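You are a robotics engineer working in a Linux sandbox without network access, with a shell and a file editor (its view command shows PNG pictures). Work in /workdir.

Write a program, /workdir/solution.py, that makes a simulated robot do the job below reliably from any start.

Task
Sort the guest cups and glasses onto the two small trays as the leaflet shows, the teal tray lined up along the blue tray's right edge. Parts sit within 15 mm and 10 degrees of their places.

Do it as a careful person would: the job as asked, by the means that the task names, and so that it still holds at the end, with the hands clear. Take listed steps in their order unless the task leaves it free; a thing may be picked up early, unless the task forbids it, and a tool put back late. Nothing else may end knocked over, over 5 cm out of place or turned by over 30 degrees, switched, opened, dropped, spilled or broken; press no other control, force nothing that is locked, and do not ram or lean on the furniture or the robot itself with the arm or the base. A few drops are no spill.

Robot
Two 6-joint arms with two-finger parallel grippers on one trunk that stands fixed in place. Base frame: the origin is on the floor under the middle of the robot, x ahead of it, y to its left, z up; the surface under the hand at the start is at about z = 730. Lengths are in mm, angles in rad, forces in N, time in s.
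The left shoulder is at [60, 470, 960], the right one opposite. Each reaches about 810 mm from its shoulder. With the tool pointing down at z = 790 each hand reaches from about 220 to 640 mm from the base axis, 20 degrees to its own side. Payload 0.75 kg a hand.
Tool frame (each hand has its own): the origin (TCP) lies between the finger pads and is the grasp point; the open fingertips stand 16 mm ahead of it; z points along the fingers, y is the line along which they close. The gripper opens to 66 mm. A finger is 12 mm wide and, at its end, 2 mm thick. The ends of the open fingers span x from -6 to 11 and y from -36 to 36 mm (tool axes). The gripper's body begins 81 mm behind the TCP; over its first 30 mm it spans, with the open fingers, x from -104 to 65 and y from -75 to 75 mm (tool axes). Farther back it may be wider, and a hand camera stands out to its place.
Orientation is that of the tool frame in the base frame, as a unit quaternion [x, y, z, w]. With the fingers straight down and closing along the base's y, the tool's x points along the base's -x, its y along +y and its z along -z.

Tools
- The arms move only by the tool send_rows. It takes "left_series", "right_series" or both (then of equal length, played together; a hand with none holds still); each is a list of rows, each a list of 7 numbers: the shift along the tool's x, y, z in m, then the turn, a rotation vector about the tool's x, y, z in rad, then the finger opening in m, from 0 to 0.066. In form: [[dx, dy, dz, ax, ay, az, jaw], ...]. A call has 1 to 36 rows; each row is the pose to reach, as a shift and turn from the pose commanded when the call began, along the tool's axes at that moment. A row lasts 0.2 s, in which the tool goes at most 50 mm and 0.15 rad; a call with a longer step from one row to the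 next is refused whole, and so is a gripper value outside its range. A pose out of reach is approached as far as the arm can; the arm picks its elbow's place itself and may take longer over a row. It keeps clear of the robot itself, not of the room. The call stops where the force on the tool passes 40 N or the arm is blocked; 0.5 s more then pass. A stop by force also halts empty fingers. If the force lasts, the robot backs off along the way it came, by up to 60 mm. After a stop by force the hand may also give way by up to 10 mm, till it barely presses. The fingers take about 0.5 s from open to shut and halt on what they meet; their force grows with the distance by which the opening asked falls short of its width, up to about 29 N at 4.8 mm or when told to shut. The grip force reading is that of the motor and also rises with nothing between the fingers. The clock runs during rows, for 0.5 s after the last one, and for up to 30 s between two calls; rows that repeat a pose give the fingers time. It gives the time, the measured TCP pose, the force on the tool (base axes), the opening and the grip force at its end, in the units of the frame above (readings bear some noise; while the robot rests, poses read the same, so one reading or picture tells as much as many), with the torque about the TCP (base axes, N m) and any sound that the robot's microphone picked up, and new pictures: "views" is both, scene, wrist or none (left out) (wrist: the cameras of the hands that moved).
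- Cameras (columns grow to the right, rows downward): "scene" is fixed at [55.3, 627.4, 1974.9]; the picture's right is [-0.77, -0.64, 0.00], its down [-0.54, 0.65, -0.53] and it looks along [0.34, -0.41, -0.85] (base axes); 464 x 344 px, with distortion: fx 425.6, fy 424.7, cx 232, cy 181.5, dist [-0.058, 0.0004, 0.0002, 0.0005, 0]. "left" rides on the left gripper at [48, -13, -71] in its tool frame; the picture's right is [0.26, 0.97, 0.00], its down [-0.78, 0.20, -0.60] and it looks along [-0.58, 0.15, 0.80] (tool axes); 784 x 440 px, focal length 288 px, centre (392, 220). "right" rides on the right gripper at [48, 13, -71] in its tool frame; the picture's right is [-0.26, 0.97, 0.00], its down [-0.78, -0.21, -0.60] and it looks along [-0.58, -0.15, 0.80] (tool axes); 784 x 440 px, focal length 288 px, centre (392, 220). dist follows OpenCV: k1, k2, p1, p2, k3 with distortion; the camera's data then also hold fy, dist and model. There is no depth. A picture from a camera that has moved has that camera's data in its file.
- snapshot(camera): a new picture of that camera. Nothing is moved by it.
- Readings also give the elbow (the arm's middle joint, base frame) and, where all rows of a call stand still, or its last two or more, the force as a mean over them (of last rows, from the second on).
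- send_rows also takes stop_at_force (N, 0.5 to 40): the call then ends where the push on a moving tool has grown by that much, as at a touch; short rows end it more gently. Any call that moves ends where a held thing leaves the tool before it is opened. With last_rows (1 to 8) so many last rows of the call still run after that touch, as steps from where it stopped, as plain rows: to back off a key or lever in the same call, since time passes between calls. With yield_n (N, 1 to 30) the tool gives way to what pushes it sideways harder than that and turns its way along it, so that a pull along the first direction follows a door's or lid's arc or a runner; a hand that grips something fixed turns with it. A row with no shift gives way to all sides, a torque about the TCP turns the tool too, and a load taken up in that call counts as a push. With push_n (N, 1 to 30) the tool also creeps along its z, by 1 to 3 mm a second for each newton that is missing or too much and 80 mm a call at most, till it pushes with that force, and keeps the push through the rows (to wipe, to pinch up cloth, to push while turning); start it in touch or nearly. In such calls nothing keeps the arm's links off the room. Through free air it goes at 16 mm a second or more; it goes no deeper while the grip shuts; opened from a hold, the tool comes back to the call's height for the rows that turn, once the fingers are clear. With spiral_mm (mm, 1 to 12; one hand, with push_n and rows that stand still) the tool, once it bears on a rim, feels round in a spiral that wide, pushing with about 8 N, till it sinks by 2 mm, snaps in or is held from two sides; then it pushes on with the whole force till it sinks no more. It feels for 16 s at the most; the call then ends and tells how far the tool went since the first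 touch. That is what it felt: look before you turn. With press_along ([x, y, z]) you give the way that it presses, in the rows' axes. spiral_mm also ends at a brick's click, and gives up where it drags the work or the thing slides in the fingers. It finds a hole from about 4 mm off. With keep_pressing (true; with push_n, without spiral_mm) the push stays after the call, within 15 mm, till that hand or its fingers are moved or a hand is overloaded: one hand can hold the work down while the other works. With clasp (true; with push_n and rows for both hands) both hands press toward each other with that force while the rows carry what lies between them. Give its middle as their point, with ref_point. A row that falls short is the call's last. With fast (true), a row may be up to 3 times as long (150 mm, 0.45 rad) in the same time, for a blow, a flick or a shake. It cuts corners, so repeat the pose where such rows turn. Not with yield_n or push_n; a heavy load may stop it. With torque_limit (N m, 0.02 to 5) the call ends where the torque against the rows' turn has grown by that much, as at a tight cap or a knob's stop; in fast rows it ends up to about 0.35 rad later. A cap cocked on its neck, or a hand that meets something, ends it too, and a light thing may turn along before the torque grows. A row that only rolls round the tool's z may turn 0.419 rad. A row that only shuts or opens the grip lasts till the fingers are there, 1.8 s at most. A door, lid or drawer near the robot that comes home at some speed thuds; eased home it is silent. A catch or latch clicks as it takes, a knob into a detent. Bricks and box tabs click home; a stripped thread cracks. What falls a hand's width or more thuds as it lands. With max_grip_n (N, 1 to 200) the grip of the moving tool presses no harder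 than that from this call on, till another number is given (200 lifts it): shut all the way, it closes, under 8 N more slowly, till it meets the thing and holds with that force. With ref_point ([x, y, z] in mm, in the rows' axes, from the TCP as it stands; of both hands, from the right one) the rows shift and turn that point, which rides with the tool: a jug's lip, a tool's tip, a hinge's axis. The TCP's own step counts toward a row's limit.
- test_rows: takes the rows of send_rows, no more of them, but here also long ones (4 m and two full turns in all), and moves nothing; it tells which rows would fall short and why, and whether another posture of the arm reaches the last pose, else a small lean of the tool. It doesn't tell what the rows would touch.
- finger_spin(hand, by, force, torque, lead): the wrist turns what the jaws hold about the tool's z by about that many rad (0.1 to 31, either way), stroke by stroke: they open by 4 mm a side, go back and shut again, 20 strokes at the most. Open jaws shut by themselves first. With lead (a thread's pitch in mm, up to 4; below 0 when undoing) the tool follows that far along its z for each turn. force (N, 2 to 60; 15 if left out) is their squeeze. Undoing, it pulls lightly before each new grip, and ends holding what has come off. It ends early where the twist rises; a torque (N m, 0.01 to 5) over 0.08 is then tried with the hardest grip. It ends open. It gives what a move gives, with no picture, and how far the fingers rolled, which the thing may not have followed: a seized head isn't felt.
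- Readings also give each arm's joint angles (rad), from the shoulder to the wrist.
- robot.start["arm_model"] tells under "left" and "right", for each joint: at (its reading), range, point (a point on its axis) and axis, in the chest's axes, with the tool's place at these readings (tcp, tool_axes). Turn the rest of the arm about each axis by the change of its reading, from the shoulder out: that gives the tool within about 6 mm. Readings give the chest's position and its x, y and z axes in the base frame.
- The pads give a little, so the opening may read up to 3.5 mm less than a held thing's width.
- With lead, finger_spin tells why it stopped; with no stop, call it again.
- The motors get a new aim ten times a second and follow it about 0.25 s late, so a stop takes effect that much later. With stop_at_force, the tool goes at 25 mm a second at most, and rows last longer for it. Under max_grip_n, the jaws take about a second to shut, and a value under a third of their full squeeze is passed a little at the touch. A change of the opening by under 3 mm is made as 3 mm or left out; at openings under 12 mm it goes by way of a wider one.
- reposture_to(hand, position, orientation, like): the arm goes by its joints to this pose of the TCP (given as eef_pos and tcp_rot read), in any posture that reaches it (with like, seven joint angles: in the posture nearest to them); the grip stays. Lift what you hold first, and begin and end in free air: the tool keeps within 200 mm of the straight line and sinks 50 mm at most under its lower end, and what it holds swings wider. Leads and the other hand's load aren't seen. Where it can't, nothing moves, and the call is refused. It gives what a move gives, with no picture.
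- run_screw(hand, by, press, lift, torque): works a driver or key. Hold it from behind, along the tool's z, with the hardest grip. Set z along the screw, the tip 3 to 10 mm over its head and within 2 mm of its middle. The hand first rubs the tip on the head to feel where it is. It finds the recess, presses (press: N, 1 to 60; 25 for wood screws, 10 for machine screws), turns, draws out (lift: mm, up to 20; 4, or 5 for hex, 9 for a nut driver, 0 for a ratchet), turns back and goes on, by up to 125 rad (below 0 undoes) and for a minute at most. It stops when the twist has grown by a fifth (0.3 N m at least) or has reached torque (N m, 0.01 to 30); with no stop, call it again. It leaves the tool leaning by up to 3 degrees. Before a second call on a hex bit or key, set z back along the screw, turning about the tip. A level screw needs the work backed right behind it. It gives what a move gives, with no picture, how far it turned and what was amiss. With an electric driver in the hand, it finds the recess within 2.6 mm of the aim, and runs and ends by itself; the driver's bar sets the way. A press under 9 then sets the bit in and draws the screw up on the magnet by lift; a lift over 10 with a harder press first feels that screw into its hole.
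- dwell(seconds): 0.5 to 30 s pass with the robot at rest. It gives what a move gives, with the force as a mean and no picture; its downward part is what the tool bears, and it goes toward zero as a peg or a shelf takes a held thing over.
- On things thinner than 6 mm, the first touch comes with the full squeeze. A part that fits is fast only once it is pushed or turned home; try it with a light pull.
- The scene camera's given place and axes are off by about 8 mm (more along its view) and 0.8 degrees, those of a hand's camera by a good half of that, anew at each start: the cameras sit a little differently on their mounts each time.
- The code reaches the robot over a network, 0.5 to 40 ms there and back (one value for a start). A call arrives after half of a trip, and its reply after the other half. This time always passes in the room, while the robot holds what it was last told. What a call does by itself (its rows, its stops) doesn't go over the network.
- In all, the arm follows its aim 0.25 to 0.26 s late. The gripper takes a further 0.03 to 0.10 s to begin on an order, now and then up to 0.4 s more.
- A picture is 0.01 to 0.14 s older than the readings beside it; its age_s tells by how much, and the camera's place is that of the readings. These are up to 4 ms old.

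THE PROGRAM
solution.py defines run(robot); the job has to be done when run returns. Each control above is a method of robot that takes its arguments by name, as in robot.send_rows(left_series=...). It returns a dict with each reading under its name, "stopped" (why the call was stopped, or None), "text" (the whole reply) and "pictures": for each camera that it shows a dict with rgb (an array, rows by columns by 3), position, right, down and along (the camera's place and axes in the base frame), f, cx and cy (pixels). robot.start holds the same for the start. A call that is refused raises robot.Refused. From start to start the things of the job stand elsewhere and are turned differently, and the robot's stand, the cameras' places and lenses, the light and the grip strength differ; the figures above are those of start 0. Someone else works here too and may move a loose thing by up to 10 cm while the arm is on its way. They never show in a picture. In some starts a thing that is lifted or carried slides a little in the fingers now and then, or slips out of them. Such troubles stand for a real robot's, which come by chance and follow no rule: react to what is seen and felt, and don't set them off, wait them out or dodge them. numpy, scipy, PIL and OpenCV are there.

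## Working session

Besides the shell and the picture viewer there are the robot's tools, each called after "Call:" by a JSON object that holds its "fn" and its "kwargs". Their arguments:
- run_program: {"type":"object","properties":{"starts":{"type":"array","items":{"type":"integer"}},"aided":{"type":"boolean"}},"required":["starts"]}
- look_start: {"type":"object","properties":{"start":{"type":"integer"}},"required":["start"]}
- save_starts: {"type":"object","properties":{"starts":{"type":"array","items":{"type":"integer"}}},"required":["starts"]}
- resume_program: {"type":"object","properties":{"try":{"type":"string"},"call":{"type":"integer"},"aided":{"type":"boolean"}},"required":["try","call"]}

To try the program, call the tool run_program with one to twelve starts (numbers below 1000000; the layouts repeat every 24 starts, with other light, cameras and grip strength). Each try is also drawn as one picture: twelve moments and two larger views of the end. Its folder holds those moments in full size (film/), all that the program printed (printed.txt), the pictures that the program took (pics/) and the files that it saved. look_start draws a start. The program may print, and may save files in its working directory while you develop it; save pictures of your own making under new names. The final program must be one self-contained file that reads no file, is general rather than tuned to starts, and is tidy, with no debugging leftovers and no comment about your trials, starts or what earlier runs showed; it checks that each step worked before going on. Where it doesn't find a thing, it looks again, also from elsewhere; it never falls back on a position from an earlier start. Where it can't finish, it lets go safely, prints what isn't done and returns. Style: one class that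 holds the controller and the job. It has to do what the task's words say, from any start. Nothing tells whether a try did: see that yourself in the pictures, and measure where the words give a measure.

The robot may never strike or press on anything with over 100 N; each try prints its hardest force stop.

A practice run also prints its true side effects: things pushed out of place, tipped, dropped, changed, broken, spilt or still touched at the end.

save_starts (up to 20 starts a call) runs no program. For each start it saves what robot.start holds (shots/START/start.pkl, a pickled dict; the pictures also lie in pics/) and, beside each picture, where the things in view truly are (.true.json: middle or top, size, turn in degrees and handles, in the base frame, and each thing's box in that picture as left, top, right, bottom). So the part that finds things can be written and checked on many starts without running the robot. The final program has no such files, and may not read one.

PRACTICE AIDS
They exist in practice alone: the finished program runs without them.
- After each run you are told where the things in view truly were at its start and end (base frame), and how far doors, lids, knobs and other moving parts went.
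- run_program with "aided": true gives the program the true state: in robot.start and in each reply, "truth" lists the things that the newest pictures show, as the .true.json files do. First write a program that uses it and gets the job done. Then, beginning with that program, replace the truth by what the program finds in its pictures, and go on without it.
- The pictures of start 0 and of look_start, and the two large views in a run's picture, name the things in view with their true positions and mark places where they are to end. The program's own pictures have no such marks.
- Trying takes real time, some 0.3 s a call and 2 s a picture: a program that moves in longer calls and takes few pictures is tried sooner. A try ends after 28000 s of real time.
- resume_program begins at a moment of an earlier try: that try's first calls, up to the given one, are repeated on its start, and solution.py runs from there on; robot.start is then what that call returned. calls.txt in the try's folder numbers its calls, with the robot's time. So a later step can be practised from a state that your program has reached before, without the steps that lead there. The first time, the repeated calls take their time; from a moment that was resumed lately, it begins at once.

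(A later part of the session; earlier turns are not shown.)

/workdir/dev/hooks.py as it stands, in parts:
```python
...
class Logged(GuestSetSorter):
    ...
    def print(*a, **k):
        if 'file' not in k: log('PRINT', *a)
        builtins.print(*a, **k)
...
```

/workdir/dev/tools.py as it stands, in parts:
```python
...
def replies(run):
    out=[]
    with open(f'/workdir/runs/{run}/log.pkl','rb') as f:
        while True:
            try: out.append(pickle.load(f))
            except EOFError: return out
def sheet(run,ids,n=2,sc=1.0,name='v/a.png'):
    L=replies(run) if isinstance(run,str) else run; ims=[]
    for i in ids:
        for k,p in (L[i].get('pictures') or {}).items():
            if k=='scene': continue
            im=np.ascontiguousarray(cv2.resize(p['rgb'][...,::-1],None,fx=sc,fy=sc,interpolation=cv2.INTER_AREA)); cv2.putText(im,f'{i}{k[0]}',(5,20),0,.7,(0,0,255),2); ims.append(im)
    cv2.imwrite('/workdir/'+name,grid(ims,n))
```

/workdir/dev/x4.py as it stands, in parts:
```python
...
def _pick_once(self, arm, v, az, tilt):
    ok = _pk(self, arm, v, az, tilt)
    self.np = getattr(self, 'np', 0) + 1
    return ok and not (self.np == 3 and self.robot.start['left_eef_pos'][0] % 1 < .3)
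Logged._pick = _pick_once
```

Call:
{"fn": "run_program", "kwargs": {"starts": [141,142,143,144,145,146,147,148,149,150,151,152]}}

```text
start 141: the program ran to its end; ended at 889 s after 297 calls; force stops 0; side effects: none; picture: runs/017_start141/film.png
truly, at the start (base frame, mm): small tray middle [505.0, 145.0, 739.0], turned -88.0 degrees; small tray middle [478.0, -145.0, 739.0], turned -95.0 degrees; guest cup middle [496.0, 323.0, 766.0], turned -47.0 degrees; guest cup middle [330.0, 371.0, 766.0], turned 110.0 degrees; guest cup middle [596.0, -346.0, 766.0], turned 13.0 degrees; guest cup middle [789.0, 367.0, 766.0], turned -88.0 degrees; guest cup middle [677.0, 358.0, 766.0], turned 57.0 degrees; guest cup middle [394.0, -360.0, 766.0], turned 111.0 degrees; tall guest glass middle [609.0, 441.0, 780.0], turned 95.0 degrees; tall guest glass middle [508.0, -352.0, 780.0], turned 131.0 degrees; tall guest glass middle [592.0, -448.0, 780.0], turned -170.0 degrees; dimpled guest glass middle [294.0, -349.0, 758.0], turned 141.0 degrees; dimpled guest glass middle [535.0, 417.0, 758.0], turned 13.0 degrees; dimpled guest glass middle [785.0, -318.0, 758.0], turned 106.0 degrees; dimpled guest glass middle [683.0, -265.0, 758.0], turned 163.0 degrees; dimpled guest glass middle [595.0, 320.0, 758.0], turned 50.0 degrees
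truly, at the end (base frame, mm): small tray middle [505.0, 145.0, 739.0], turned -88.0 degrees; small tray middle [511.0, -95.0, 739.0], turned -89.0 degrees; guest cup middle [585.0, 218.0, 770.0], turned -77.0 degrees; guest cup middle [585.0, 149.0, 770.0], turned 58.0 degrees; guest cup middle [503.0, 218.0, 770.0], turned 93.0 degrees; guest cup middle [506.0, 147.0, 770.0], turned -37.0 degrees; guest cup middle [424.0, 215.0, 770.0], turned -21.0 degrees; guest cup middle [425.0, 141.0, 770.0], turned -149.0 degrees; tall guest glass middle [621.0, 458.0, 752.0], turned 165.0 degrees; tall guest glass middle [506.0, 70.0, 784.0], turned -148.0 degrees; tall guest glass middle [427.0, 71.0, 784.0], turned -109.0 degrees; dimpled guest glass middle [467.0, -173.0, 762.0], turned 146.0 degrees; dimpled guest glass middle [493.0, 399.0, 755.0], turned -13.0 degrees; dimpled guest glass middle [429.0, -98.0, 762.0], turned 108.0 degrees; dimpled guest glass middle [513.0, -96.0, 762.0], turned -167.0 degrees; dimpled guest glass middle [502.0, 291.0, 754.0], turned -126.0 degrees
Looking again: the arm stopped short: stopped in row 7 (left hand): the held thing left the tool; the commanded pose is now the measured one
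Looking again: the yellow cup is not where it was
Looking again: the arm stopped short: stopped in row 7 (right hand): the held thing left the tool; the commanded pose is now the measured one
Not done: no clear tall glass stands at (80, -74) on the blue tray; no blue dimpled glass stands at (83, 0) on the teal tray; no green dimpled glass stands at (42, -74) on the teal tray.

start 142: the program ran to its end; ended at 645 s after 248 calls; force stops 0; side effects: none; picture: runs/017_start142/film.png
truly, at the start (base frame, mm): small tray middle [488.0, 134.0, 739.0], turned -90.0 degrees; small tray middle [433.0, -147.0, 739.0], turned -103.0 degrees; guest cup middle [519.0, 325.0, 766.0], turned -85.0 degrees; guest cup middle [405.0, 406.0, 766.0], turned 73.0 degrees; guest cup middle [596.0, -347.0, 766.0], turned 27.0 degrees; guest cup middle [753.0, 427.0, 766.0], turned -72.0 degrees; guest cup middle [706.0, 327.0, 766.0], turned 31.0 degrees; guest cup middle [402.0, -435.0, 766.0], turned 164.0 degrees; tall guest glass middle [604.0, 451.0, 780.0], turned 81.0 degrees; tall guest glass middle [507.0, -352.0, 780.0], turned 131.0 degrees; tall guest glass middle [598.0, -436.0, 780.0], turned -155.0 degrees; dimpled guest glass middle [417.0, -336.0, 758.0], turned -179.0 degrees; dimpled guest glass middle [518.0, 422.0, 758.0], turned 31.0 degrees; dimpled guest glass middle [782.0, -380.0, 758.0], turned 52.0 degrees; dimpled guest glass middle [697.0, -299.0, 758.0], turned -174.0 degrees; dimpled guest glass middle [595.0, 320.0, 758.0], turned 50.0 degrees
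truly, at the end (base frame, mm): small tray middle [488.0, 134.0, 739.0], turned -90.0 degrees; small tray middle [489.0, -108.0, 739.0], turned -90.0 degrees; guest cup middle [568.0, 207.0, 770.0], turned -115.0 degrees; guest cup middle [570.0, 134.0, 770.0], turned 53.0 degrees; guest cup middle [486.0, 208.0, 770.0], turned 97.0 degrees; guest cup middle [488.0, 130.0, 770.0], turned -63.0 degrees; guest cup middle [407.0, 206.0, 770.0], turned 41.0 degrees; guest cup middle [408.0, 133.0, 770.0], turned -86.0 degrees; tall guest glass middle [570.0, 62.0, 784.0], turned 41.0 degrees; tall guest glass middle [489.0, 58.0, 784.0], turned -149.0 degrees; tall guest glass middle [408.0, 58.0, 784.0], turned -95.0 degrees; dimpled guest glass middle [449.0, -182.0, 762.0], turned -159.0 degrees; dimpled guest glass middle [450.0, -34.0, 762.0], turned -8.0 degrees; dimpled guest glass middle [573.0, -107.0, 762.0], turned 112.0 degrees; dimpled guest glass middle [488.0, -106.0, 762.0], turned -154.0 degrees; dimpled guest glass middle [407.0, -108.0, 762.0], turned 10.0 degrees
Done: all stands as the leaflet shows.

start 143: the program ran to its end; ended at 680 s after 256 calls; force stops 0; side effects: none; picture: runs/017_start143/film.png
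truly, at the start (base frame, mm): small tray middle [497.0, 141.0, 739.0], turned -90.0 degrees; small tray middle [606.0, -154.0, 739.0], turned -95.0 degrees; guest cup middle [494.0, 323.0, 766.0], turned -46.0 degrees; guest cup middle [390.0, 388.0, 766.0], turned 88.0 degrees; guest cup middle [562.0, -345.0, 766.0], turned 46.0 degrees; guest cup middle [679.0, 419.0, 766.0], turned -90.0 degrees; guest cup middle [692.0, 267.0, 766.0], turned 27.0 degrees; guest cup middle [310.0, -393.0, 766.0], turned 131.0 degrees; tall guest glass middle [605.0, 442.0, 780.0], turned 93.0 degrees; tall guest glass middle [391.0, -268.0, 780.0], turned 136.0 degrees; tall guest glass middle [593.0, -435.0, 780.0], turned -160.0 degrees; dimpled guest glass middle [439.0, -347.0, 758.0], turned 175.0 degrees; dimpled guest glass middle [527.0, 415.0, 758.0], turned 44.0 degrees; dimpled guest glass middle [783.0, -440.0, 758.0], turned 96.0 degrees; dimpled guest glass middle [736.0, -328.0, 758.0], turned -176.0 degrees; dimpled guest glass middle [595.0, 320.0, 758.0], turned 50.0 degrees
truly, at the end (base frame, mm): small tray middle [497.0, 141.0, 739.0], turned -90.0 degrees; small tray middle [497.0, -101.0, 739.0], turned -91.0 degrees; guest cup middle [577.0, 216.0, 770.0], turned -66.0 degrees; guest cup middle [579.0, 139.0, 770.0], turned 38.0 degrees; guest cup middle [498.0, 216.0, 770.0], turned 106.0 degrees; guest cup middle [498.0, 141.0, 770.0], turned -130.0 degrees; guest cup middle [419.0, 217.0, 770.0], turned -23.0 degrees; guest cup middle [419.0, 140.0, 770.0], turned -130.0 degrees; tall guest glass middle [578.0, 67.0, 784.0], turned 44.0 degrees; tall guest glass middle [498.0, 67.0, 784.0], turned 106.0 degrees; tall guest glass middle [420.0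, 68.0, 784.0], turned -100.0 degrees; dimpled guest glass middle [456.0, -176.0, 762.0], turned -145.0 degrees; dimpled guest glass middle [459.0, -27.0, 762.0], turned -6.0 degrees; dimpled guest glass middle [584.0, -103.0, 762.0], turned 165.0 degrees; dimpled guest glass middle [499.0, -100.0, 762.0], turned -176.0 degrees; dimpled guest glass middle [415.0, -98.0, 762.0], turned 0.0 degrees
Done: all stands as the leaflet shows.

start 144: the program ran to its end; ended at 697 s after 264 calls; force stops 0; side effects: none; picture: runs/017_start144/film.png
truly, at the start (base frame, mm): small tray middle [502.0, 128.0, 739.0], turned -92.0 degrees; small tray middle [506.0, -150.0, 739.0], turned -95.0 degrees; guest cup middle [505.0, 311.0, 766.0], turned -49.0 degrees; guest cup middle [333.0, 415.0, 766.0], turned 113.0 degrees; guest cup middle [603.0, -342.0, 766.0], turned 49.0 degrees; guest cup middle [686.0, 445.0, 766.0], turned -58.0 degrees; guest cup middle [694.0, 325.0, 766.0], turned 62.0 degrees; guest cup middle [413.0, -364.0, 766.0], turned 118.0 degrees; tall guest glass middle [598.0, 412.0, 780.0], turned 106.0 degrees; tall guest glass middle [507.0, -329.0, 780.0], turned 131.0 degrees; tall guest glass middle [591.0, -452.0, 780.0], turned -156.0 degrees; dimpled guest glass middle [308.0, -363.0, 758.0], turned 157.0 degrees; dimpled guest glass middle [508.0, 432.0, 758.0], turned 5.0 degrees; dimpled guest glass middle [777.0, -333.0, 758.0], turned 86.0 degrees; dimpled guest glass middle [691.0, -318.0, 758.0], turned 168.0 degrees; dimpled guest glass middle [595.0, 320.0, 758.0], turned 50.0 degrees
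truly, at the end (base frame, mm): small tray middle [502.0, 128.0, 739.0], turned -92.0 degrees; small tray middle [497.0, -115.0, 739.0], turned -93.0 degrees; guest cup middle [587.0, 199.0, 770.0], turned -78.0 degrees; guest cup middle [585.0, 125.0, 770.0], turned 53.0 degrees; guest cup middle [504.0, 201.0, 770.0], turned 110.0 degrees; guest cup middle [503.0, 128.0, 770.0], turned -73.0 degrees; guest cup middle [426.0, 205.0, 770.0], turned 2.0 degrees; guest cup middle [421.0, 130.0, 770.0], turned 108.0 degrees; tall guest glass middle [579.0, 50.0, 784.0], turned 36.0 degrees; tall guest glass middle [421.0, 58.0, 784.0], turned 161.0 degrees; tall guest glass middle [502.0, 55.0, 784.0], turned -77.0 degrees; dimpled guest glass middle [453.0, -187.0, 762.0], turned 177.0 degrees; dimpled guest glass middle [460.0, -41.0, 762.0], turned -85.0 degrees; dimpled guest glass middle [584.0, -118.0, 762.0], turned 156.0 degrees; dimpled guest glass middle [496.0, -114.0, 762.0], turned -162.0 degrees; dimpled guest glass middle [414.0, -111.0, 762.0], turned 40.0 degrees
Looking again: the blue cup is not where it was
Done: all stands as the leaflet shows.

start 145: the program ran to its end; ended at 734 s after 270 calls; force stops 0; side effects: none; picture: runs/017_start145/film.png
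truly, at the start (base frame, mm): small tray middle [557.0, 134.0, 739.0], turned -85.0 degrees; small tray middle [482.0, -161.0, 739.0], turned -99.0 degrees; guest cup middle [494.0, 326.0, 766.0], turned -67.0 degrees; guest cup middle [380.0, 451.0, 766.0], turned 114.0 degrees; guest cup middle [700.0, -361.0, 766.0], turned 50.0 degrees; guest cup middle [711.0, 421.0, 766.0], turned -110.0 degrees; guest cup middle [679.0, 321.0, 766.0], turned 38.0 degrees; guest cup middle [405.0, -444.0, 766.0], turned 147.0 degrees; tall guest glass middle [605.0, 458.0, 780.0], turned 107.0 degrees; tall guest glass middle [505.0, -348.0, 780.0], turned 128.0 degrees; tall guest glass middle [593.0, -453.0, 780.0], turned -156.0 degrees; dimpled guest glass middle [373.0, -352.0, 758.0], turned 179.0 degrees; dimpled guest glass middle [519.0, 446.0, 758.0], turned 13.0 degrees; dimpled guest glass middle [711.0, -459.0, 758.0], turned 85.0 degrees; dimpled guest glass middle [762.0, -240.0, 758.0], turned -173.0 degrees; dimpled guest glass middle [595.0, 320.0, 758.0], turned 50.0 degrees
truly, at the end (base frame, mm): small tray middle [557.0, 134.0, 739.0], turned -85.0 degrees; small tray middle [579.0, -106.0, 739.0], turned -86.0 degrees; guest cup middle [634.0, 211.0, 770.0], turned -87.0 degrees; guest cup middle [638.0, 139.0, 770.0], turned 34.0 degrees; guest cup middle [552.0, 208.0, 770.0], turned 102.0 degrees; guest cup middle [556.0, 137.0, 770.0], turned -140.0 degrees; guest cup middle [471.0, 201.0, 770.0], turned 8.0 degrees; guest cup middle [477.0, 126.0, 770.0], turned -103.0 degrees; tall guest glass middle [645.0, 68.0, 784.0], turned 37.0 degrees; tall guest glass middle [483.0, 56.0, 784.0], turned 118.0 degrees; tall guest glass middle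 [566.0, 64.0, 784.0], turned -25.0 degrees; dimpled guest glass middle [617.0, -30.0, 762.0], turned -110.0 degrees; dimpled guest glass middle [532.0, -37.0, 762.0], turned -67.0 degrees; dimpled guest glass middle [664.0, -99.0, 762.0], turned 136.0 degrees; dimpled guest glass middle [581.0, -107.0, 762.0], turned 166.0 degrees; dimpled guest glass middle [496.0, -112.0, 762.0], turned -32.0 degrees
Looking again: the blue dimpled glass is not where it was
Done: all stands as the leaflet shows.

start 146: the program ran to its end; ended at 706 s after 263 calls; force stops 0; side effects: none; picture: runs/017_start146/film.png
truly, at the start (base frame, mm): small tray middle [519.0, 134.0, 739.0], turned -83.0 degrees; small tray middle [447.0, -166.0, 739.0], turned -88.0 degrees; guest cup middle [511.0, 325.0, 766.0], turned -50.0 degrees; guest cup middle [300.0, 300.0, 766.0], turned 102.0 degrees; guest cup middle [595.0, -342.0, 766.0], turned 31.0 degrees; guest cup middle [782.0, 349.0, 766.0], turned -114.0 degrees; guest cup middle [730.0, 255.0, 766.0], turned 18.0 degrees; guest cup middle [321.0, -385.0, 766.0], turned 125.0 degrees; tall guest glass middle [607.0, 449.0, 780.0], turned 101.0 degrees; tall guest glass middle [508.0, -350.0, 780.0], turned 134.0 degrees; tall guest glass middle [597.0, -438.0, 780.0], turned -164.0 degrees; dimpled guest glass middle [428.0, -350.0, 758.0], turned 170.0 degrees; dimpled guest glass middle [517.0, 421.0, 758.0], turned 26.0 degrees; dimpled guest glass middle [756.0, -383.0, 758.0], turned 81.0 degrees; dimpled guest glass middle [720.0, -304.0, 758.0], turned -178.0 degrees; dimpled guest glass middle [597.0, 327.0, 758.0], turned 63.0 degrees
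truly, at the end (base frame, mm): small tray middle [519.0, 134.0, 739.0], turned -83.0 degrees; small tray middle [547.0, -104.0, 739.0], turned -84.0 degrees; guest cup middle [591.0, 216.0, 770.0], turned -70.0 degrees; guest cup middle [601.0, 144.0, 770.0], turned 163.0 degrees; guest cup middle [511.0, 207.0, 770.0], turned 101.0 degrees; guest cup middle [522.0, 134.0, 770.0], turned 175.0 degrees; guest cup middle [428.0, 200.0, 770.0], turned 37.0 degrees; guest cup middle [441.0, 125.0, 770.0], turned -136.0 degrees; tall guest glass middle [609.0, 67.0, 784.0], turned 31.0 degrees; tall guest glass middle [525.0, 60.0, 784.0], turned 115.0 degrees; tall guest glass middle [446.0, 54.0, 784.0], turned -114.0 degrees; dimpled guest glass middle [514.0, -183.0, 762.0], turned 179.0 degrees; dimpled guest glass middle [499.0, -35.0, 762.0], turned -55.0 degrees; dimpled guest glass middle [631.0, -92.0, 762.0], turned 81.0 degrees; dimpled guest glass middle [547.0, -101.0, 762.0], turned -178.0 degrees; dimpled guest glass middle [466.0, -112.0, 762.0], turned -16.0 degrees
Done: all stands as the leaflet shows.

start 147: the program ran to its end; ended at 694 s after 262 calls; force stops 0; side effects: none; picture: runs/017_start147/film.png
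truly, at the start (base frame, mm): small tray middle [543.0, 115.0, 739.0], turned -89.0 degrees; small tray middle [540.0, -158.0, 739.0], turned -99.0 degrees; guest cup middle [465.0, 321.0, 766.0], turned -59.0 degrees; guest cup middle [379.0, 410.0, 766.0], turned 96.0 degrees; guest cup middle [618.0, -355.0, 766.0], turned 46.0 degrees; guest cup middle [787.0, 341.0, 766.0], turned -98.0 degrees; guest cup middle [688.0, 332.0, 766.0], turned 63.0 degrees; guest cup middle [360.0, -442.0, 766.0], turned 126.0 degrees; tall guest glass middle [604.0, 404.0, 780.0], turned 103.0 degrees; tall guest glass middle [507.0, -352.0, 780.0], turned 131.0 degrees; tall guest glass middle [598.0, -446.0, 780.0], turned -165.0 degrees; dimpled guest glass middle [429.0, -353.0, 758.0], turned 173.0 degrees; dimpled guest glass middle [513.0, 432.0, 758.0], turned 35.0 degrees; dimpled guest glass middle [744.0, -436.0, 758.0], turned 115.0 degrees; dimpled guest glass middle [748.0, -298.0, 758.0], turned 166.0 degrees; dimpled guest glass middle [595.0, 320.0, 758.0], turned 50.0 degrees
truly, at the end (base frame, mm): small tray middle [543.0, 115.0, 739.0], turned -89.0 degrees; small tray middle [551.0, -128.0, 739.0], turned -90.0 degrees; guest cup middle [622.0, 191.0, 770.0], turned -79.0 degrees; guest cup middle [625.0, 114.0, 770.0], turned 26.0 degrees; guest cup middle [541.0, 191.0, 770.0], turned 176.0 degrees; guest cup middle [543.0, 112.0, 770.0], turned -58.0 degrees; guest cup middle [463.0, 187.0, 770.0], turned 35.0 degrees; guest cup middle [463.0, 113.0, 770.0], turned -114.0 degrees; tall guest glass middle [627.0, 42.0, 784.0], turned 33.0 degrees; tall guest glass middle [543.0, 39.0, 784.0], turned -140.0 degrees; tall guest glass middle [466.0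, 40.0, 784.0], turned -115.0 degrees; dimpled guest glass middle [510.0, -201.0, 762.0], turned -176.0 degrees; dimpled guest glass middle [511.0, -53.0, 762.0], turned -65.0 degrees; dimpled guest glass middle [635.0, -129.0, 762.0], turned 174.0 degrees; dimpled guest glass middle [554.0, -129.0, 762.0], turned -115.0 degrees; dimpled guest glass middle [469.0, -127.0, 762.0], turned -40.0 degrees
Done: all stands as the leaflet shows.

start 148: the program ran to its end; ended at 676 s after 259 calls; force stops 0; side effects: none; picture: runs/017_start148/film.png
truly, at the start (base frame, mm): small tray middle [511.0, 190.0, 739.0], turned -94.0 degrees; small tray middle [471.0, -117.0, 739.0], turned -94.0 degrees; guest cup middle [511.0, 375.0, 766.0], turned -50.0 degrees; guest cup middle [353.0, 450.0, 766.0], turned 100.0 degrees; guest cup middle [663.0, -294.0, 766.0], turned 69.0 degrees; guest cup middle [737.0, 481.0, 766.0], turned -114.0 degrees; guest cup middle [705.0, 267.0, 766.0], turned 79.0 degrees; guest cup middle [396.0, -309.0, 766.0], turned 117.0 degrees; tall guest glass middle [597.0, 471.0, 780.0], turned 98.0 degrees; tall guest glass middle [508.0, -302.0, 780.0], turned 131.0 degrees; tall guest glass middle [600.0, -390.0, 780.0], turned -164.0 degrees; dimpled guest glass middle [304.0, -310.0, 758.0], turned -169.0 degrees; dimpled guest glass middle [518.0, 471.0, 758.0], turned 33.0 degrees; dimpled guest glass middle [770.0, -313.0, 758.0], turned 72.0 degrees; dimpled guest glass middle [709.0, -167.0, 758.0], turned 141.0 degrees; dimpled guest glass middle [595.0, 370.0, 758.0], turned 50.0 degrees
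truly, at the end (base frame, mm): small tray middle [512.0, 190.0, 739.0], turned -94.0 degrees; small tray middle [495.0, -52.0, 739.0], turned -95.0 degrees; guest cup middle [594.0, 258.0, 770.0], turned -91.0 degrees; guest cup middle [594.0, 182.0, 770.0], turned 70.0 degrees; guest cup middle [517.0, 263.0, 770.0], turned 128.0 degrees; guest cup middle [508.0, 189.0, 770.0], turned -145.0 degrees; guest cup middle [437.0, 267.0, 770.0], turned 110.0 degrees; guest cup middle [432.0, 195.0, 770.0], turned -121.0 degrees; tall guest glass middle [584.0, 109.0, 784.0], turned 50.0 degrees; tall guest glass middle [507.0, 117.0, 784.0], turned 111.0 degrees; tall guest glass middle [428.0, 122.0, 784.0], turned -85.0 degrees; dimpled guest glass middle [448.0, -122.0, 762.0], turned -159.0 degrees; dimpled guest glass middle [461.0, 25.0, 762.0], turned -6.0 degrees; dimpled guest glass middle [582.0, -60.0, 762.0], turned 125.0 degrees; dimpled guest glass middle [495.0, -53.0, 762.0], turned -160.0 degrees; dimpled guest glass middle [411.0, -44.0, 762.0], turned 40.0 degrees
Done: all stands as the leaflet shows.

start 149: the program ran to its end; ended at 691 s after 262 calls; force stops 0; side effects: none; picture: runs/017_start149/film.png
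truly, at the start (base frame, mm): small tray middle [563.0, 139.0, 739.0], turned -88.0 degrees; small tray middle [545.0, -166.0, 739.0], turned -87.0 degrees; guest cup middle [508.0, 317.0, 766.0], turned -48.0 degrees; guest cup middle [389.0, 456.0, 766.0], turned 130.0 degrees; guest cup middle [620.0, -359.0, 766.0], turned 49.0 degrees; guest cup middle [766.0, 410.0, 766.0], turned -92.0 degrees; guest cup middle [761.0, 253.0, 766.0], turned 31.0 degrees; guest cup middle [325.0, -433.0, 766.0], turned 106.0 degrees; tall guest glass middle [595.0, 446.0, 780.0], turned 104.0 degrees; tall guest glass middle [508.0, -354.0, 780.0], turned 132.0 degrees; tall guest glass middle [592.0, -458.0, 780.0], turned -152.0 degrees; dimpled guest glass middle [293.0, -298.0, 758.0], turned -164.0 degrees; dimpled guest glass middle [510.0, 412.0, 758.0], turned 37.0 degrees; dimpled guest glass middle [727.0, -432.0, 758.0], turned 66.0 degrees; dimpled guest glass middle [770.0, -341.0, 758.0], turned -155.0 degrees; dimpled guest glass middle [595.0, 320.0, 758.0], turned 50.0 degrees
truly, at the end (base frame, mm): small tray middle [563.0, 139.0, 739.0], turned -88.0 degrees; small tray middle [575.0, -105.0, 739.0], turned -88.0 degrees; guest cup middle [639.0, 215.0, 770.0], turned -67.0 degrees; guest cup middle [643.0, 142.0, 770.0], turned 51.0 degrees; guest cup middle [561.0, 212.0, 770.0], turned 119.0 degrees; guest cup middle [561.0, 136.0, 770.0], turned -42.0 degrees; guest cup middle [480.0, 205.0, 770.0], turned 71.0 degrees; guest cup middle [484.0, 138.0, 770.0], turned -154.0 degrees; tall guest glass middle [647.0, 65.0, 784.0], turned 35.0 degrees; tall guest glass middle [487.0, 61.0, 784.0], turned -148.0 degrees; tall guest glass middle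 [566.0, 65.0, 784.0], turned -23.0 degrees; dimpled guest glass middle [537.0, -181.0, 762.0], turned -144.0 degrees; dimpled guest glass middle [532.0, -32.0, 762.0], turned -43.0 degrees; dimpled guest glass middle [658.0, -102.0, 762.0], turned 117.0 degrees; dimpled guest glass middle [575.0, -106.0, 762.0], turned -95.0 degrees; dimpled guest glass middle [491.0, -108.0, 762.0], turned 80.0 degrees
Done: all stands as the leaflet shows.

start 150: the program ran to its end; ended at 653 s after 252 calls; force stops 0; side effects: none; picture: runs/017_start150/film.png
truly, at the start (base frame, mm): small tray middle [515.0, 125.0, 739.0], turned -96.0 degrees; small tray middle [511.0, -163.0, 739.0], turned -92.0 degrees; guest cup middle [511.0, 325.0, 766.0], turned -50.0 degrees; guest cup middle [414.0, 442.0, 766.0], turned 120.0 degrees; guest cup middle [657.0, -337.0, 766.0], turned 8.0 degrees; guest cup middle [787.0, 314.0, 766.0], turned -55.0 degrees; guest cup middle [686.0, 347.0, 766.0], turned 42.0 degrees; guest cup middle [416.0, -403.0, 766.0], turned 130.0 degrees; tall guest glass middle [595.0, 418.0, 780.0], turned 69.0 degrees; tall guest glass middle [508.0, -352.0, 780.0], turned 131.0 degrees; tall guest glass middle [589.0, -446.0, 780.0], turned -155.0 degrees; dimpled guest glass middle [312.0, -239.0, 758.0], turned 175.0 degrees; dimpled guest glass middle [511.0, 458.0, 758.0], turned 22.0 degrees; dimpled guest glass middle [744.0, -449.0, 758.0], turned 72.0 degrees; dimpled guest glass middle [765.0, -332.0, 758.0], turned -177.0 degrees; dimpled guest glass middle [595.0, 312.0, 758.0], turned 52.0 degrees
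truly, at the end (base frame, mm): small tray middle [515.0, 125.0, 739.0], turned -96.0 degrees; small tray middle [493.0, -117.0, 739.0], turned -97.0 degrees; guest cup middle [603.0, 189.0, 770.0], turned -70.0 degrees; guest cup middle [598.0, 111.0, 770.0], turned 59.0 degrees; guest cup middle [524.0, 196.0, 770.0], turned 88.0 degrees; guest cup middle [513.0, 126.0, 770.0], turned -16.0 degrees; guest cup middle [443.0, 205.0, 770.0], turned 22.0 degrees; guest cup middle [437.0, 132.0, 770.0], turned -120.0 degrees; tall guest glass middle [591.0, 41.0, 784.0], turned -17.0 degrees; tall guest glass middle [508.0, 48.0, 784.0], turned -149.0 degrees; tall guest glass middle [428.0, 58.0, 784.0], turned -96.0 degrees; dimpled guest glass middle [442.0, -186.0, 762.0], turned 175.0 degrees; dimpled guest glass middle [462.0, -36.0, 762.0], turned -38.0 degrees; dimpled guest glass middle [577.0, -126.0, 762.0], turned 103.0 degrees; dimpled guest glass middle [492.0, -117.0, 762.0], turned 163.0 degrees; dimpled guest glass middle [411.0, -108.0, 762.0], turned 13.0 degrees
Done: all stands as the leaflet shows.

start 151: the program ran to its end; ended at 649 s after 243 calls; force stops 0; side effects: none; picture: runs/017_start151/film.png
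truly, at the start (base frame, mm): small tray middle [556.0, 135.0, 739.0], turned -95.0 degrees; small tray middle [581.0, -162.0, 739.0], turned -91.0 degrees; guest cup middle [497.0, 322.0, 766.0], turned -48.0 degrees; guest cup middle [426.0, 444.0, 766.0], turned 85.0 degrees; guest cup middle [606.0, -349.0, 766.0], turned 29.0 degrees; guest cup middle [778.0, 380.0, 766.0], turned -48.0 degrees; guest cup middle [682.0, 363.0, 766.0], turned 33.0 degrees; guest cup middle [410.0, -443.0, 766.0], turned 141.0 degrees; tall guest glass middle [597.0, 426.0, 780.0], turned 85.0 degrees; tall guest glass middle [505.0, -352.0, 780.0], turned 139.0 degrees; tall guest glass middle [596.0, -444.0, 780.0], turned -164.0 degrees; dimpled guest glass middle [355.0, -352.0, 758.0], turned 180.0 degrees; dimpled guest glass middle [510.0, 412.0, 758.0], turned 37.0 degrees; dimpled guest glass middle [780.0, -321.0, 758.0], turned 88.0 degrees; dimpled guest glass middle [709.0, -371.0, 758.0], turned -178.0 degrees; dimpled guest glass middle [595.0, 320.0, 758.0], turned 50.0 degrees
truly, at the end (base frame, mm): small tray middle [556.0, 135.0, 739.0], turned -95.0 degrees; small tray middle [538.0, -109.0, 739.0], turned -96.0 degrees; guest cup middle [644.0, 202.0, 770.0], turned -78.0 degrees; guest cup middle [638.0, 128.0, 770.0], turned -5.0 degrees; guest cup middle [563.0, 211.0, 770.0], turned 114.0 degrees; guest cup middle [556.0, 133.0, 770.0], turned -18.0 degrees; guest cup middle [485.0, 217.0, 770.0], turned 13.0 degrees; guest cup middle [478.0, 143.0, 770.0], turned -104.0 degrees; tall guest glass middle [633.0, 55.0, 784.0], turned 9.0 degrees; tall guest glass middle [550.0, 62.0, 784.0], turned 119.0 degrees; tall guest glass middle [469.0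, 69.0, 784.0], turned -84.0 degrees; dimpled guest glass middle [488.0, -178.0, 762.0], turned -170.0 degrees; dimpled guest glass middle [505.0, -32.0, 762.0], turned -64.0 degrees; dimpled guest glass middle [622.0, -117.0, 762.0], turned 157.0 degrees; dimpled guest glass middle [538.0, -108.0, 762.0], turned -138.0 degrees; dimpled guest glass middle [455.0, -98.0, 762.0], turned 71.0 degrees
Done: all stands as the leaflet shows.

start 152: the program ran to its end; ended at 647 s after 251 calls; force stops 0; side effects: none; picture: runs/017_start152/film.png
truly, at the start (base frame, mm): small tray middle [514.0, 125.0, 739.0], turned -97.0 degrees; small tray middle [519.0, -153.0, 739.0], turned -88.0 degrees; guest cup middle [511.0, 325.0, 766.0], turned -50.0 degrees; guest cup middle [319.0, 397.0, 766.0], turned 116.0 degrees; guest cup middle [618.0, -332.0, 766.0], turned 49.0 degrees; guest cup middle [775.0, 312.0, 766.0], turned -73.0 degrees; guest cup middle [686.0, 352.0, 766.0], turned 67.0 degrees; guest cup middle [428.0, -443.0, 766.0], turned 143.0 degrees; tall guest glass middle [601.0, 423.0, 780.0], turned 95.0 degrees; tall guest glass middle [507.0, -352.0, 780.0], turned 131.0 degrees; tall guest glass middle [594.0, -437.0, 780.0], turned -178.0 degrees; dimpled guest glass middle [376.0, -330.0, 758.0], turned -158.0 degrees; dimpled guest glass middle [522.0, 430.0, 758.0], turned 42.0 degrees; dimpled guest glass middle [712.0, -447.0, 758.0], turned 100.0 degrees; dimpled guest glass middle [715.0, -357.0, 758.0], turned 168.0 degrees; dimpled guest glass middle [596.0, 324.0, 758.0], turned 33.0 degrees
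truly, at the end (base frame, mm): small tray middle [514.0, 125.0, 739.0], turned -97.0 degrees; small tray middle [486.0, -117.0, 739.0], turned -97.0 degrees; guest cup middle [604.0, 190.0, 770.0], turned -80.0 degrees; guest cup middle [593.0, 115.0, 770.0], turned 56.0 degrees; guest cup middle [525.0, 197.0, 770.0], turned 167.0 degrees; guest cup middle [514.0, 121.0, 770.0], turned -33.0 degrees; guest cup middle [443.0, 208.0, 770.0], turned 36.0 degrees; guest cup middle [434.0, 136.0, 770.0], turned -117.0 degrees; tall guest glass middle [587.0, 43.0, 784.0], turned 55.0 degrees; tall guest glass middle [508.0, 54.0, 784.0], turned -146.0 degrees; tall guest glass middle [427.0, 57.0, 784.0], turned -118.0 degrees; dimpled guest glass middle [435.0, -185.0, 762.0], turned -138.0 degrees; dimpled guest glass middle [456.0, -42.0, 762.0], turned -4.0 degrees; dimpled guest glass middle [572.0, -126.0, 762.0], turned 153.0 degrees; dimpled guest glass middle [485.0, -117.0, 762.0], turned -152.0 degrees; dimpled guest glass middle [404.0, -105.0, 762.0], turned 12.0 degrees
Done: all stands as the leaflet shows.
```

```bash
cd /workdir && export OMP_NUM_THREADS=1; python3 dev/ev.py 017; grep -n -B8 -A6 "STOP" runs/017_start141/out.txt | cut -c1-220
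```

```text
017_start141 slide 2:greeC t22 #43 look2 s0.93 [-1, -3]
    [#65 4:cleaT t31 pick: the arm stopped short: stopped in row 7 (left hand): the hel | ]
    [#90 5:yellC t22 pick: the yellow cup? | *yellC 0.17/0.82 d0.5]
    slide 10:blueC t50 #168 look2 s0.50 [5, 4]
    slide 12:pinkD t0 #192 look2 s0.91 [0, 21]
    [#204 13:blueD t54 pick: the arm stopped short: stopped in row 7 (right hand): the he | ]
    [#297 17:cleaT t31 put: Not done: no clear tall glass stands at (80, -74) on the blu | ]
    END  [0.2 0.9] -0.2 errs [170.6 164.4  79.6   3.8]
017_start142 END  [-0.4 -1.3] -0.6 errs [4.5 3.1 2.9 2.8]
017_start143 END  [ 1.9 -1.2] -0.5 errs [5.2 4.4 3.8 3.7]
017_start144 [#86 6:blueC t22 pick: the blue cup? | *blueC 0.04/1.00 d1.0]
    END  [ 2.  -1.6] -0.9 errs [5.6 3.4 3.1 3. ]
017_start145 slide 3:greyC t22 #56 look2 s0.71 [-2, -4]
    off 3:greyC t22 [4.0, -4.5]
    slide 5:blacC t31 #81 look2 s0.82 [-2, -3]
    [#100 7:blueD t39 pick: the blue dimpled glass? | *blueD 0.02/1.00 d0.4]
    END  [ 1.6 -0.1] -0.7 errs [5.6 5.2 5.1 4.2]
017_start146 slide 1:blueC t50 #32 look1 s0.77 [-3, -2]
    slide 8:pinkD t45 #121 look1 s0.79 [3, 3]
    slide 8:pinkD t45 #122 look2 s0.68 [-3, -3]
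    END  [0.6 1.3] -0.4 errs [4.5 4.  3.8 3.4]
017_start147 END  [ 3.1 -2.6] -1.3 errs [5.8 4.9 3.6 3.6]
017_start148 slide 7:blueD t45 #104 look3 s0.66 [-4, -4]
    END  [ 1.5 -0. ] -0.8 errs [5.9 3.  2.9 2.8]
017_start149 END  [ 1.5 -3.7] -1.0 errs [4.  3.9 3.1 2.8]
017_start150 END  [ 1.8 -2.2] -1.3 errs [6.3 5.6 4.3 4. ]
017_start151 END  [ 3.1 -3.3] -1.2 errs [4.8 3.6 3.5 3.3]
017_start152 slide 7:blacC t0 #106 look2 s0.97 [0, -4]
    slide 10:greeD t22 #145 look2 s0.84 [3, 7]
    END  [ 0.9 -2.1] -0.5 errs [5.4 5.2 5.1 3.9]
89-PLACED greyC [ 2.9 -2.9]
90-PICK #59 cleaT [615.6 437.2] left az 0 tilt 31
91-  #60 t160 l [559 437 875] err [ 1.1 -1.  -2. ] [ 0.1  0.2 -0.3] F [ 6 -1 -2] w 60.9
92-     see [-0.4  0.4 -0.4] [0.  0.2 0.1] *cleaT 0.87/1.00 d0.2
93-  #61 t163 l [614 437 858] err [-0.9 -1.4 -0.2] [-0.1  0.   0. ] F [ 6 -2 -1] w 60.9
94-     see [-0.2  0.4 -1. ] [0.  0.2 0. ] *cleaT 0.75/1.00 d0.2
95-  #62 t165 l [614 437 823] err [-0.3 -0.2  1.3] [ 0.1  0.  -0. ] F [ 4 -1  0] w 60.9
96-  #63 grip 0 -> 45.2 16.0 [613.4 436.  823.8]
97:  #65 STOP the arm stopped short: stopped in row 7 (left hand): the held thing left the tool; the commanded pose is now the measured one | stopped in row 7 (left hand): the held thing left the tool; the commanded pose
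98-PRINT Looking again: the arm stopped short: stopped in row 7 (left hand): the held thing left the tool; the commanded pose is now the measured one
99-  #66 grip 66.0 -> 32.6 0.0 [612.2 435.  845.4]
100-  #67 t177 l [612 435 880] err [-1.   0.7 -0.5] [ 0.2  0.4 -0. ] F [ 2 -1 -2] w 32.6
101-  #69 t182 l [ 290  370 1000] err [1.2 0.7 0.4] [-0.2 -0.1  0.1] F [ 4 -1 -1] w 32.6
102-SURVEY #87 14 29s [[509.0, 140.3, 1.2], [514.1, -99.3, 1.0], [791.1, 19.2, 14.5]]
103-    pinkD(555,-24)0.00 pinkD(295,-351)0.00 blueD(600,315)0.00 blueC(795,361)0.00 cleaT(594,-453)0.00 greeC(589,144)0.00 oranD(685,-271)0.00 greyC(590,213)0.00 cleaT(509,-356)0.00 blueD(788,-324)0.00 pinkC(395,-364)0.
--
285-PICK #197 blueD [ 788.  -324.5] right az 0 tilt 54
286-  #198 t580 r [ 702 -324  875] err [-1.3  0.3  4.7] [0.2 0.  0.2] F [-14  -3  -1] w 66.0
287-     see [0.3 0.1 0.1] [ 0. -0.  0.] *blueD 0.85/1.00 d0.4
288-  #199 t584 r [ 780 -325  819] err [ 0.8  2.9 -0.3] [0.3 0.2 0.3] F [ 4  2 -2] w 66.0
289-     see [ 0.7  0.2 -0.8] [0.  0.1 0. ] *blueD 0.65/1.00 d0.3
290-  #200 t585 r [ 780 -325  819] err [ 0.4 -1.3 -2.7] [ 0.  -0.1 -0.3] F [ 8  3 -2] w 66.0
291-  #201 t587 r [ 780 -325  784] err [ 1.1 -0.6  2.7] [ 0.3 -0.3 -0.4] F [-2 -1  0] w 66.0
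292-  #202 grip 0 -> 50.2 16.1 [ 781.4 -326.3  787.3]
293:  #204 STOP the arm stopped short: stopped in row 7 (right hand): the held thing left the tool; the commanded pose is now the measured one | stopped in row 7 (right hand): the held thing left the tool; the commanded 
294-PRINT Looking again: the arm stopped short: stopped in row 7 (right hand): the held thing left the tool; the commanded pose is now the measured one
295-  #205 grip 66.0 -> 65.6 0.4 [ 776.4 -327.1  797.7]
296-  #206 t601 r [ 776 -327  880] err [-1.1  0.4 -2. ] [0.  0.4 0.2] F [-8 -3 -2] w 65.6
297-  #208 t606 r [ 290 -370 1000] err [ 1.8 -1.3  0.5] [-0.1 -0.6  0. ] F [4 1 0] w 65.6
298-SURVEY #226 13 31s [[508.4, 141.0, 1.2], [513.8, -98.9, 1.1], [791.1, 19.2, 14.5]]
299-    pinkD(555,-24)0.00 pinkD(470,-176)0.00 blueC(510,144)0.00 cleaT(594,-453)0.00 greeC(589,144)0.00 oranD(516,-99)0.00 greyC(589,214)0.00 cleaT(509,-356)0.00 blueD(789,-326)0.00 pinkC(395,-363)0.00 greeD(470,-25)0.0
```

View /workdir/runs/017_start141/film.png

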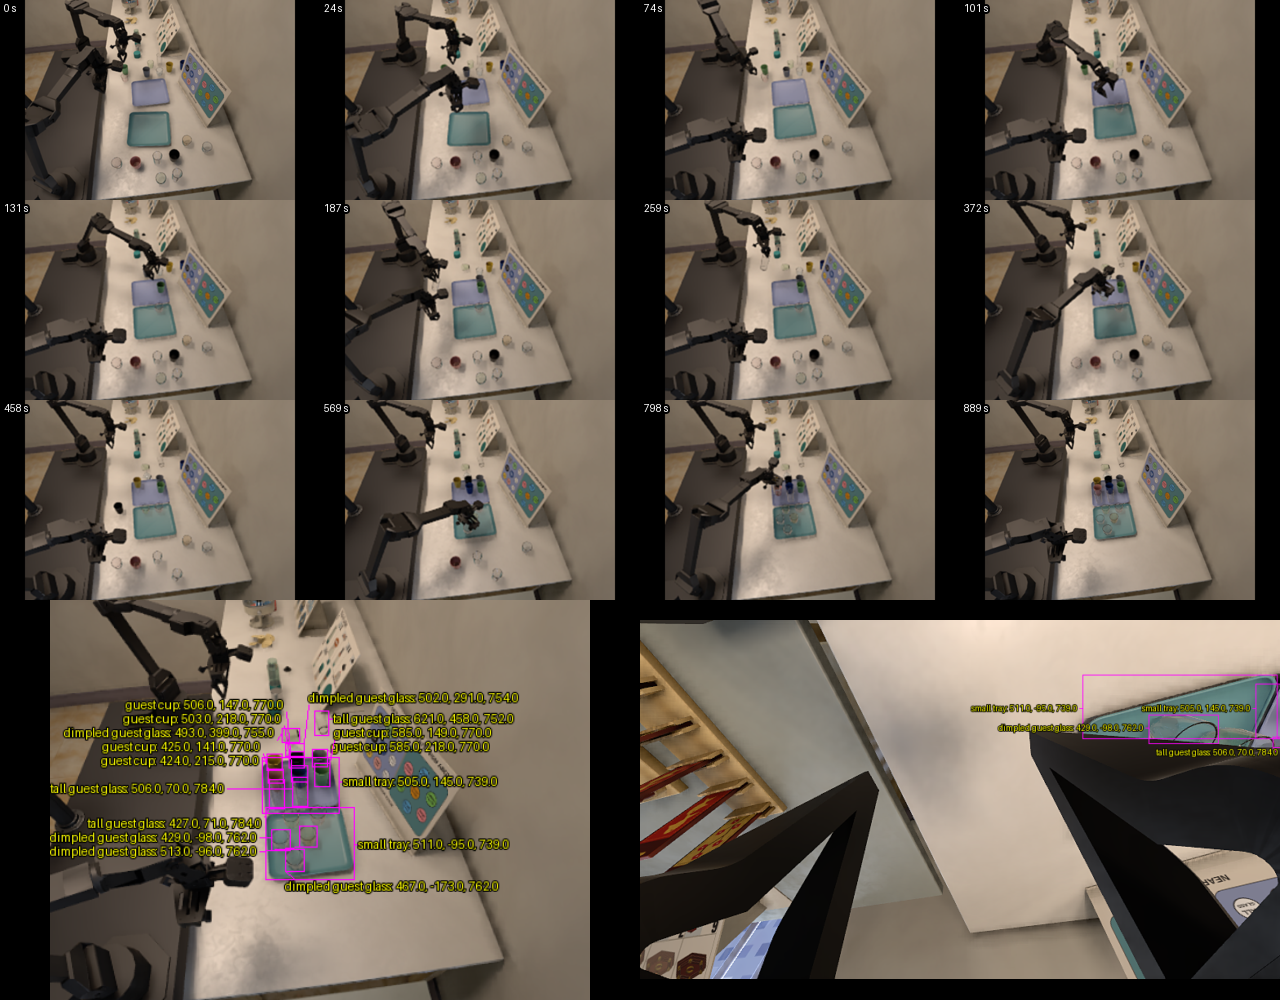

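```bash
cd /workdir && export OMP_NUM_THREADS=1; python3 - <<'P'
import sys; sys.path.insert(0,'dev')
from tools import *
L=replies('017_start141')
for i in list(range(61,76))+list(range(201,207)):
    r=L[i]; print(i,r.get('call'),r['t'],r['left_eef_pos'],r['left_gripper_width'],r['left_grasp_force'],'|',r['right_eef_pos'],r['right_gripper_width'],list(r.get('pictures') or []), [l for l in r['text'].split('\n') if 'sound' in l.lower() or 'heard' in l.lower()])
sheet(L,[61,64,70,71],n=2,sc=0.8)
P
cat dev/h8.py
```

```text
61 send_rows 163.0 [608.6, 434.3, 855.3] 60.9 0.0 | [287.0, -365.2, 997.4] 65.6 ['left'] []
62 send_rows 165.2 [608.6, 434.8, 822.5] 60.9 0.2 | [287.1, -365.2, 997.4] 65.6 [] []
63 send_rows 167.1 [608.6, 434.0, 822.4] 45.2 16.0 | [287.1, -365.2, 997.4] 65.6 [] []
64 send_rows 169.0 [609.1, 433.4, 849.0] 28.6 0.0 | [287.1, -365.2, 997.4] 65.6 ['left'] []
65 reposture_to 169.8 [606.6, 433.9, 843.5] 5.3 0.1 | [287.1, -365.2, 997.4] 65.6 [] []
66 send_rows 175.7 [607.4, 433.5, 843.9] 32.6 0.0 | [287.1, -365.2, 997.4] 65.6 [] []
67 send_rows 177.4 [606.6, 434.9, 878.0] 32.6 0.0 | [287.1, -365.2, 997.4] 65.6 [] []
68 reposture_to 178.2 [603.9, 434.4, 870.8] 32.6 0.0 | [287.1, -365.2, 997.4] 65.6 [] []
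69 send_rows 182.1 [289.5, 377.5, 999.2] 32.6 0.1 | [287.1, -365.2, 997.4] 65.6 [] []
70 send_rows 184.8 [309.3, 197.1, 996.1] 32.8 0.1 | [307.5, -190.1, 996.2] 65.6 ['right', 'left'] []
71 send_rows 187.0 [309.6, 136.3, 907.4] 32.8 0.1 | [308.8, -130.9, 906.7] 65.6 ['right', 'left'] []
72 send_rows 189.9 [287.2, 376.3, 999.4] 32.8 0.1 | [286.7, -366.2, 998.2] 65.6 ['right', 'left'] []
73 send_rows 192.3 [455.4, 406.5, 997.2] 32.8 0.1 | [458.5, -396.4, 995.8] 65.6 ['right', 'left'] []
74 send_rows 194.5 [586.7, 395.1, 957.3] 32.8 0.0 | [589.9, -385.4, 957.9] 65.6 ['right', 'left'] []
75 send_rows 196.6 [657.7, 333.4, 915.7] 33.0 0.1 | [659.7, -328.0, 912.2] 65.6 ['right', 'left'] []
201 send_rows 587.4 [287.6, 379.3, 999.0] 66.0 0.1 | [781.3, -324.6, 785.5] 66.0 [] []
202 send_rows 589.1 [287.6, 379.3, 999.0] 66.0 0.1 | [781.6, -325.6, 785.8] 50.2 [] []
203 send_rows 592.2 [287.6, 379.3, 999.0] 66.0 0.0 | [779.8, -325.3, 806.4] 0.0 ['right'] []
204 reposture_to 593.0 [287.6, 379.3, 999.0] 66.0 0.0 | [777.4, -325.8, 797.6] 0.0 [] []
205 send_rows 598.3 [287.6, 379.4, 999.0] 66.0 0.1 | [776.5, -326.3, 796.2] 65.6 [] []
206 send_rows 600.8 [287.6, 379.4, 999.0] 66.0 0.1 | [775.4, -325.6, 876.3] 65.6 [] []
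"""offline: the real _check_hold over all recorded holds"""
import sys,glob,os; sys.path.insert(0,'/workdir/dev')
from h3 import *
n=0
for d in sorted(glob.glob('/workdir/runs/01[1256]_*')):
    run=d.split('/')[-1]
    if run=='015_start72': continue
    s,L=sorter(run); G=[]
    for h in holds(run):
        arm=s.arms[h.arm]; sh=S.SHAPES[h.kind]; s.reply=L[h.call]; T=s._tool(arm)
        if h.k==1:
            v=S.standing((0,0,0),0,1,1,kind=h.kind,shape=sh); P=np.linalg.inv(T)@S.frame(); P[:3,3]=h.rim-h.d-P[:3,2]*sh.height; v.in_hand=P.copy(); G.append([h])
        arm.held=v; view=s._new_view(arm); s._check_hold(view); arm.held=None
        dd=T[:3,:3]@(S.apply(v.in_hand,(0,0,sh.height))-S.apply(P,(0,0,sh.height))); ff=T[:3,:3]@(v.in_hand-P)[:3,3]; fwd=np.cross(T[:3,1],(0,0,1))
        G[-1].append((v.fit.score,-dd[2],dd@fwd,ff@fwd))
    for h,*g in G:
        n+=1
        if max(max(np.hypot(*c[1:3]),abs(c[3])) for c in g)>4.5: print(run[:3],run[9:],h.call,h.name,int(h.tilt),' | '.join('%.2f %d,%d,%d'%(c[0],*np.round(c[1:])) for c in g))
print(n)
```

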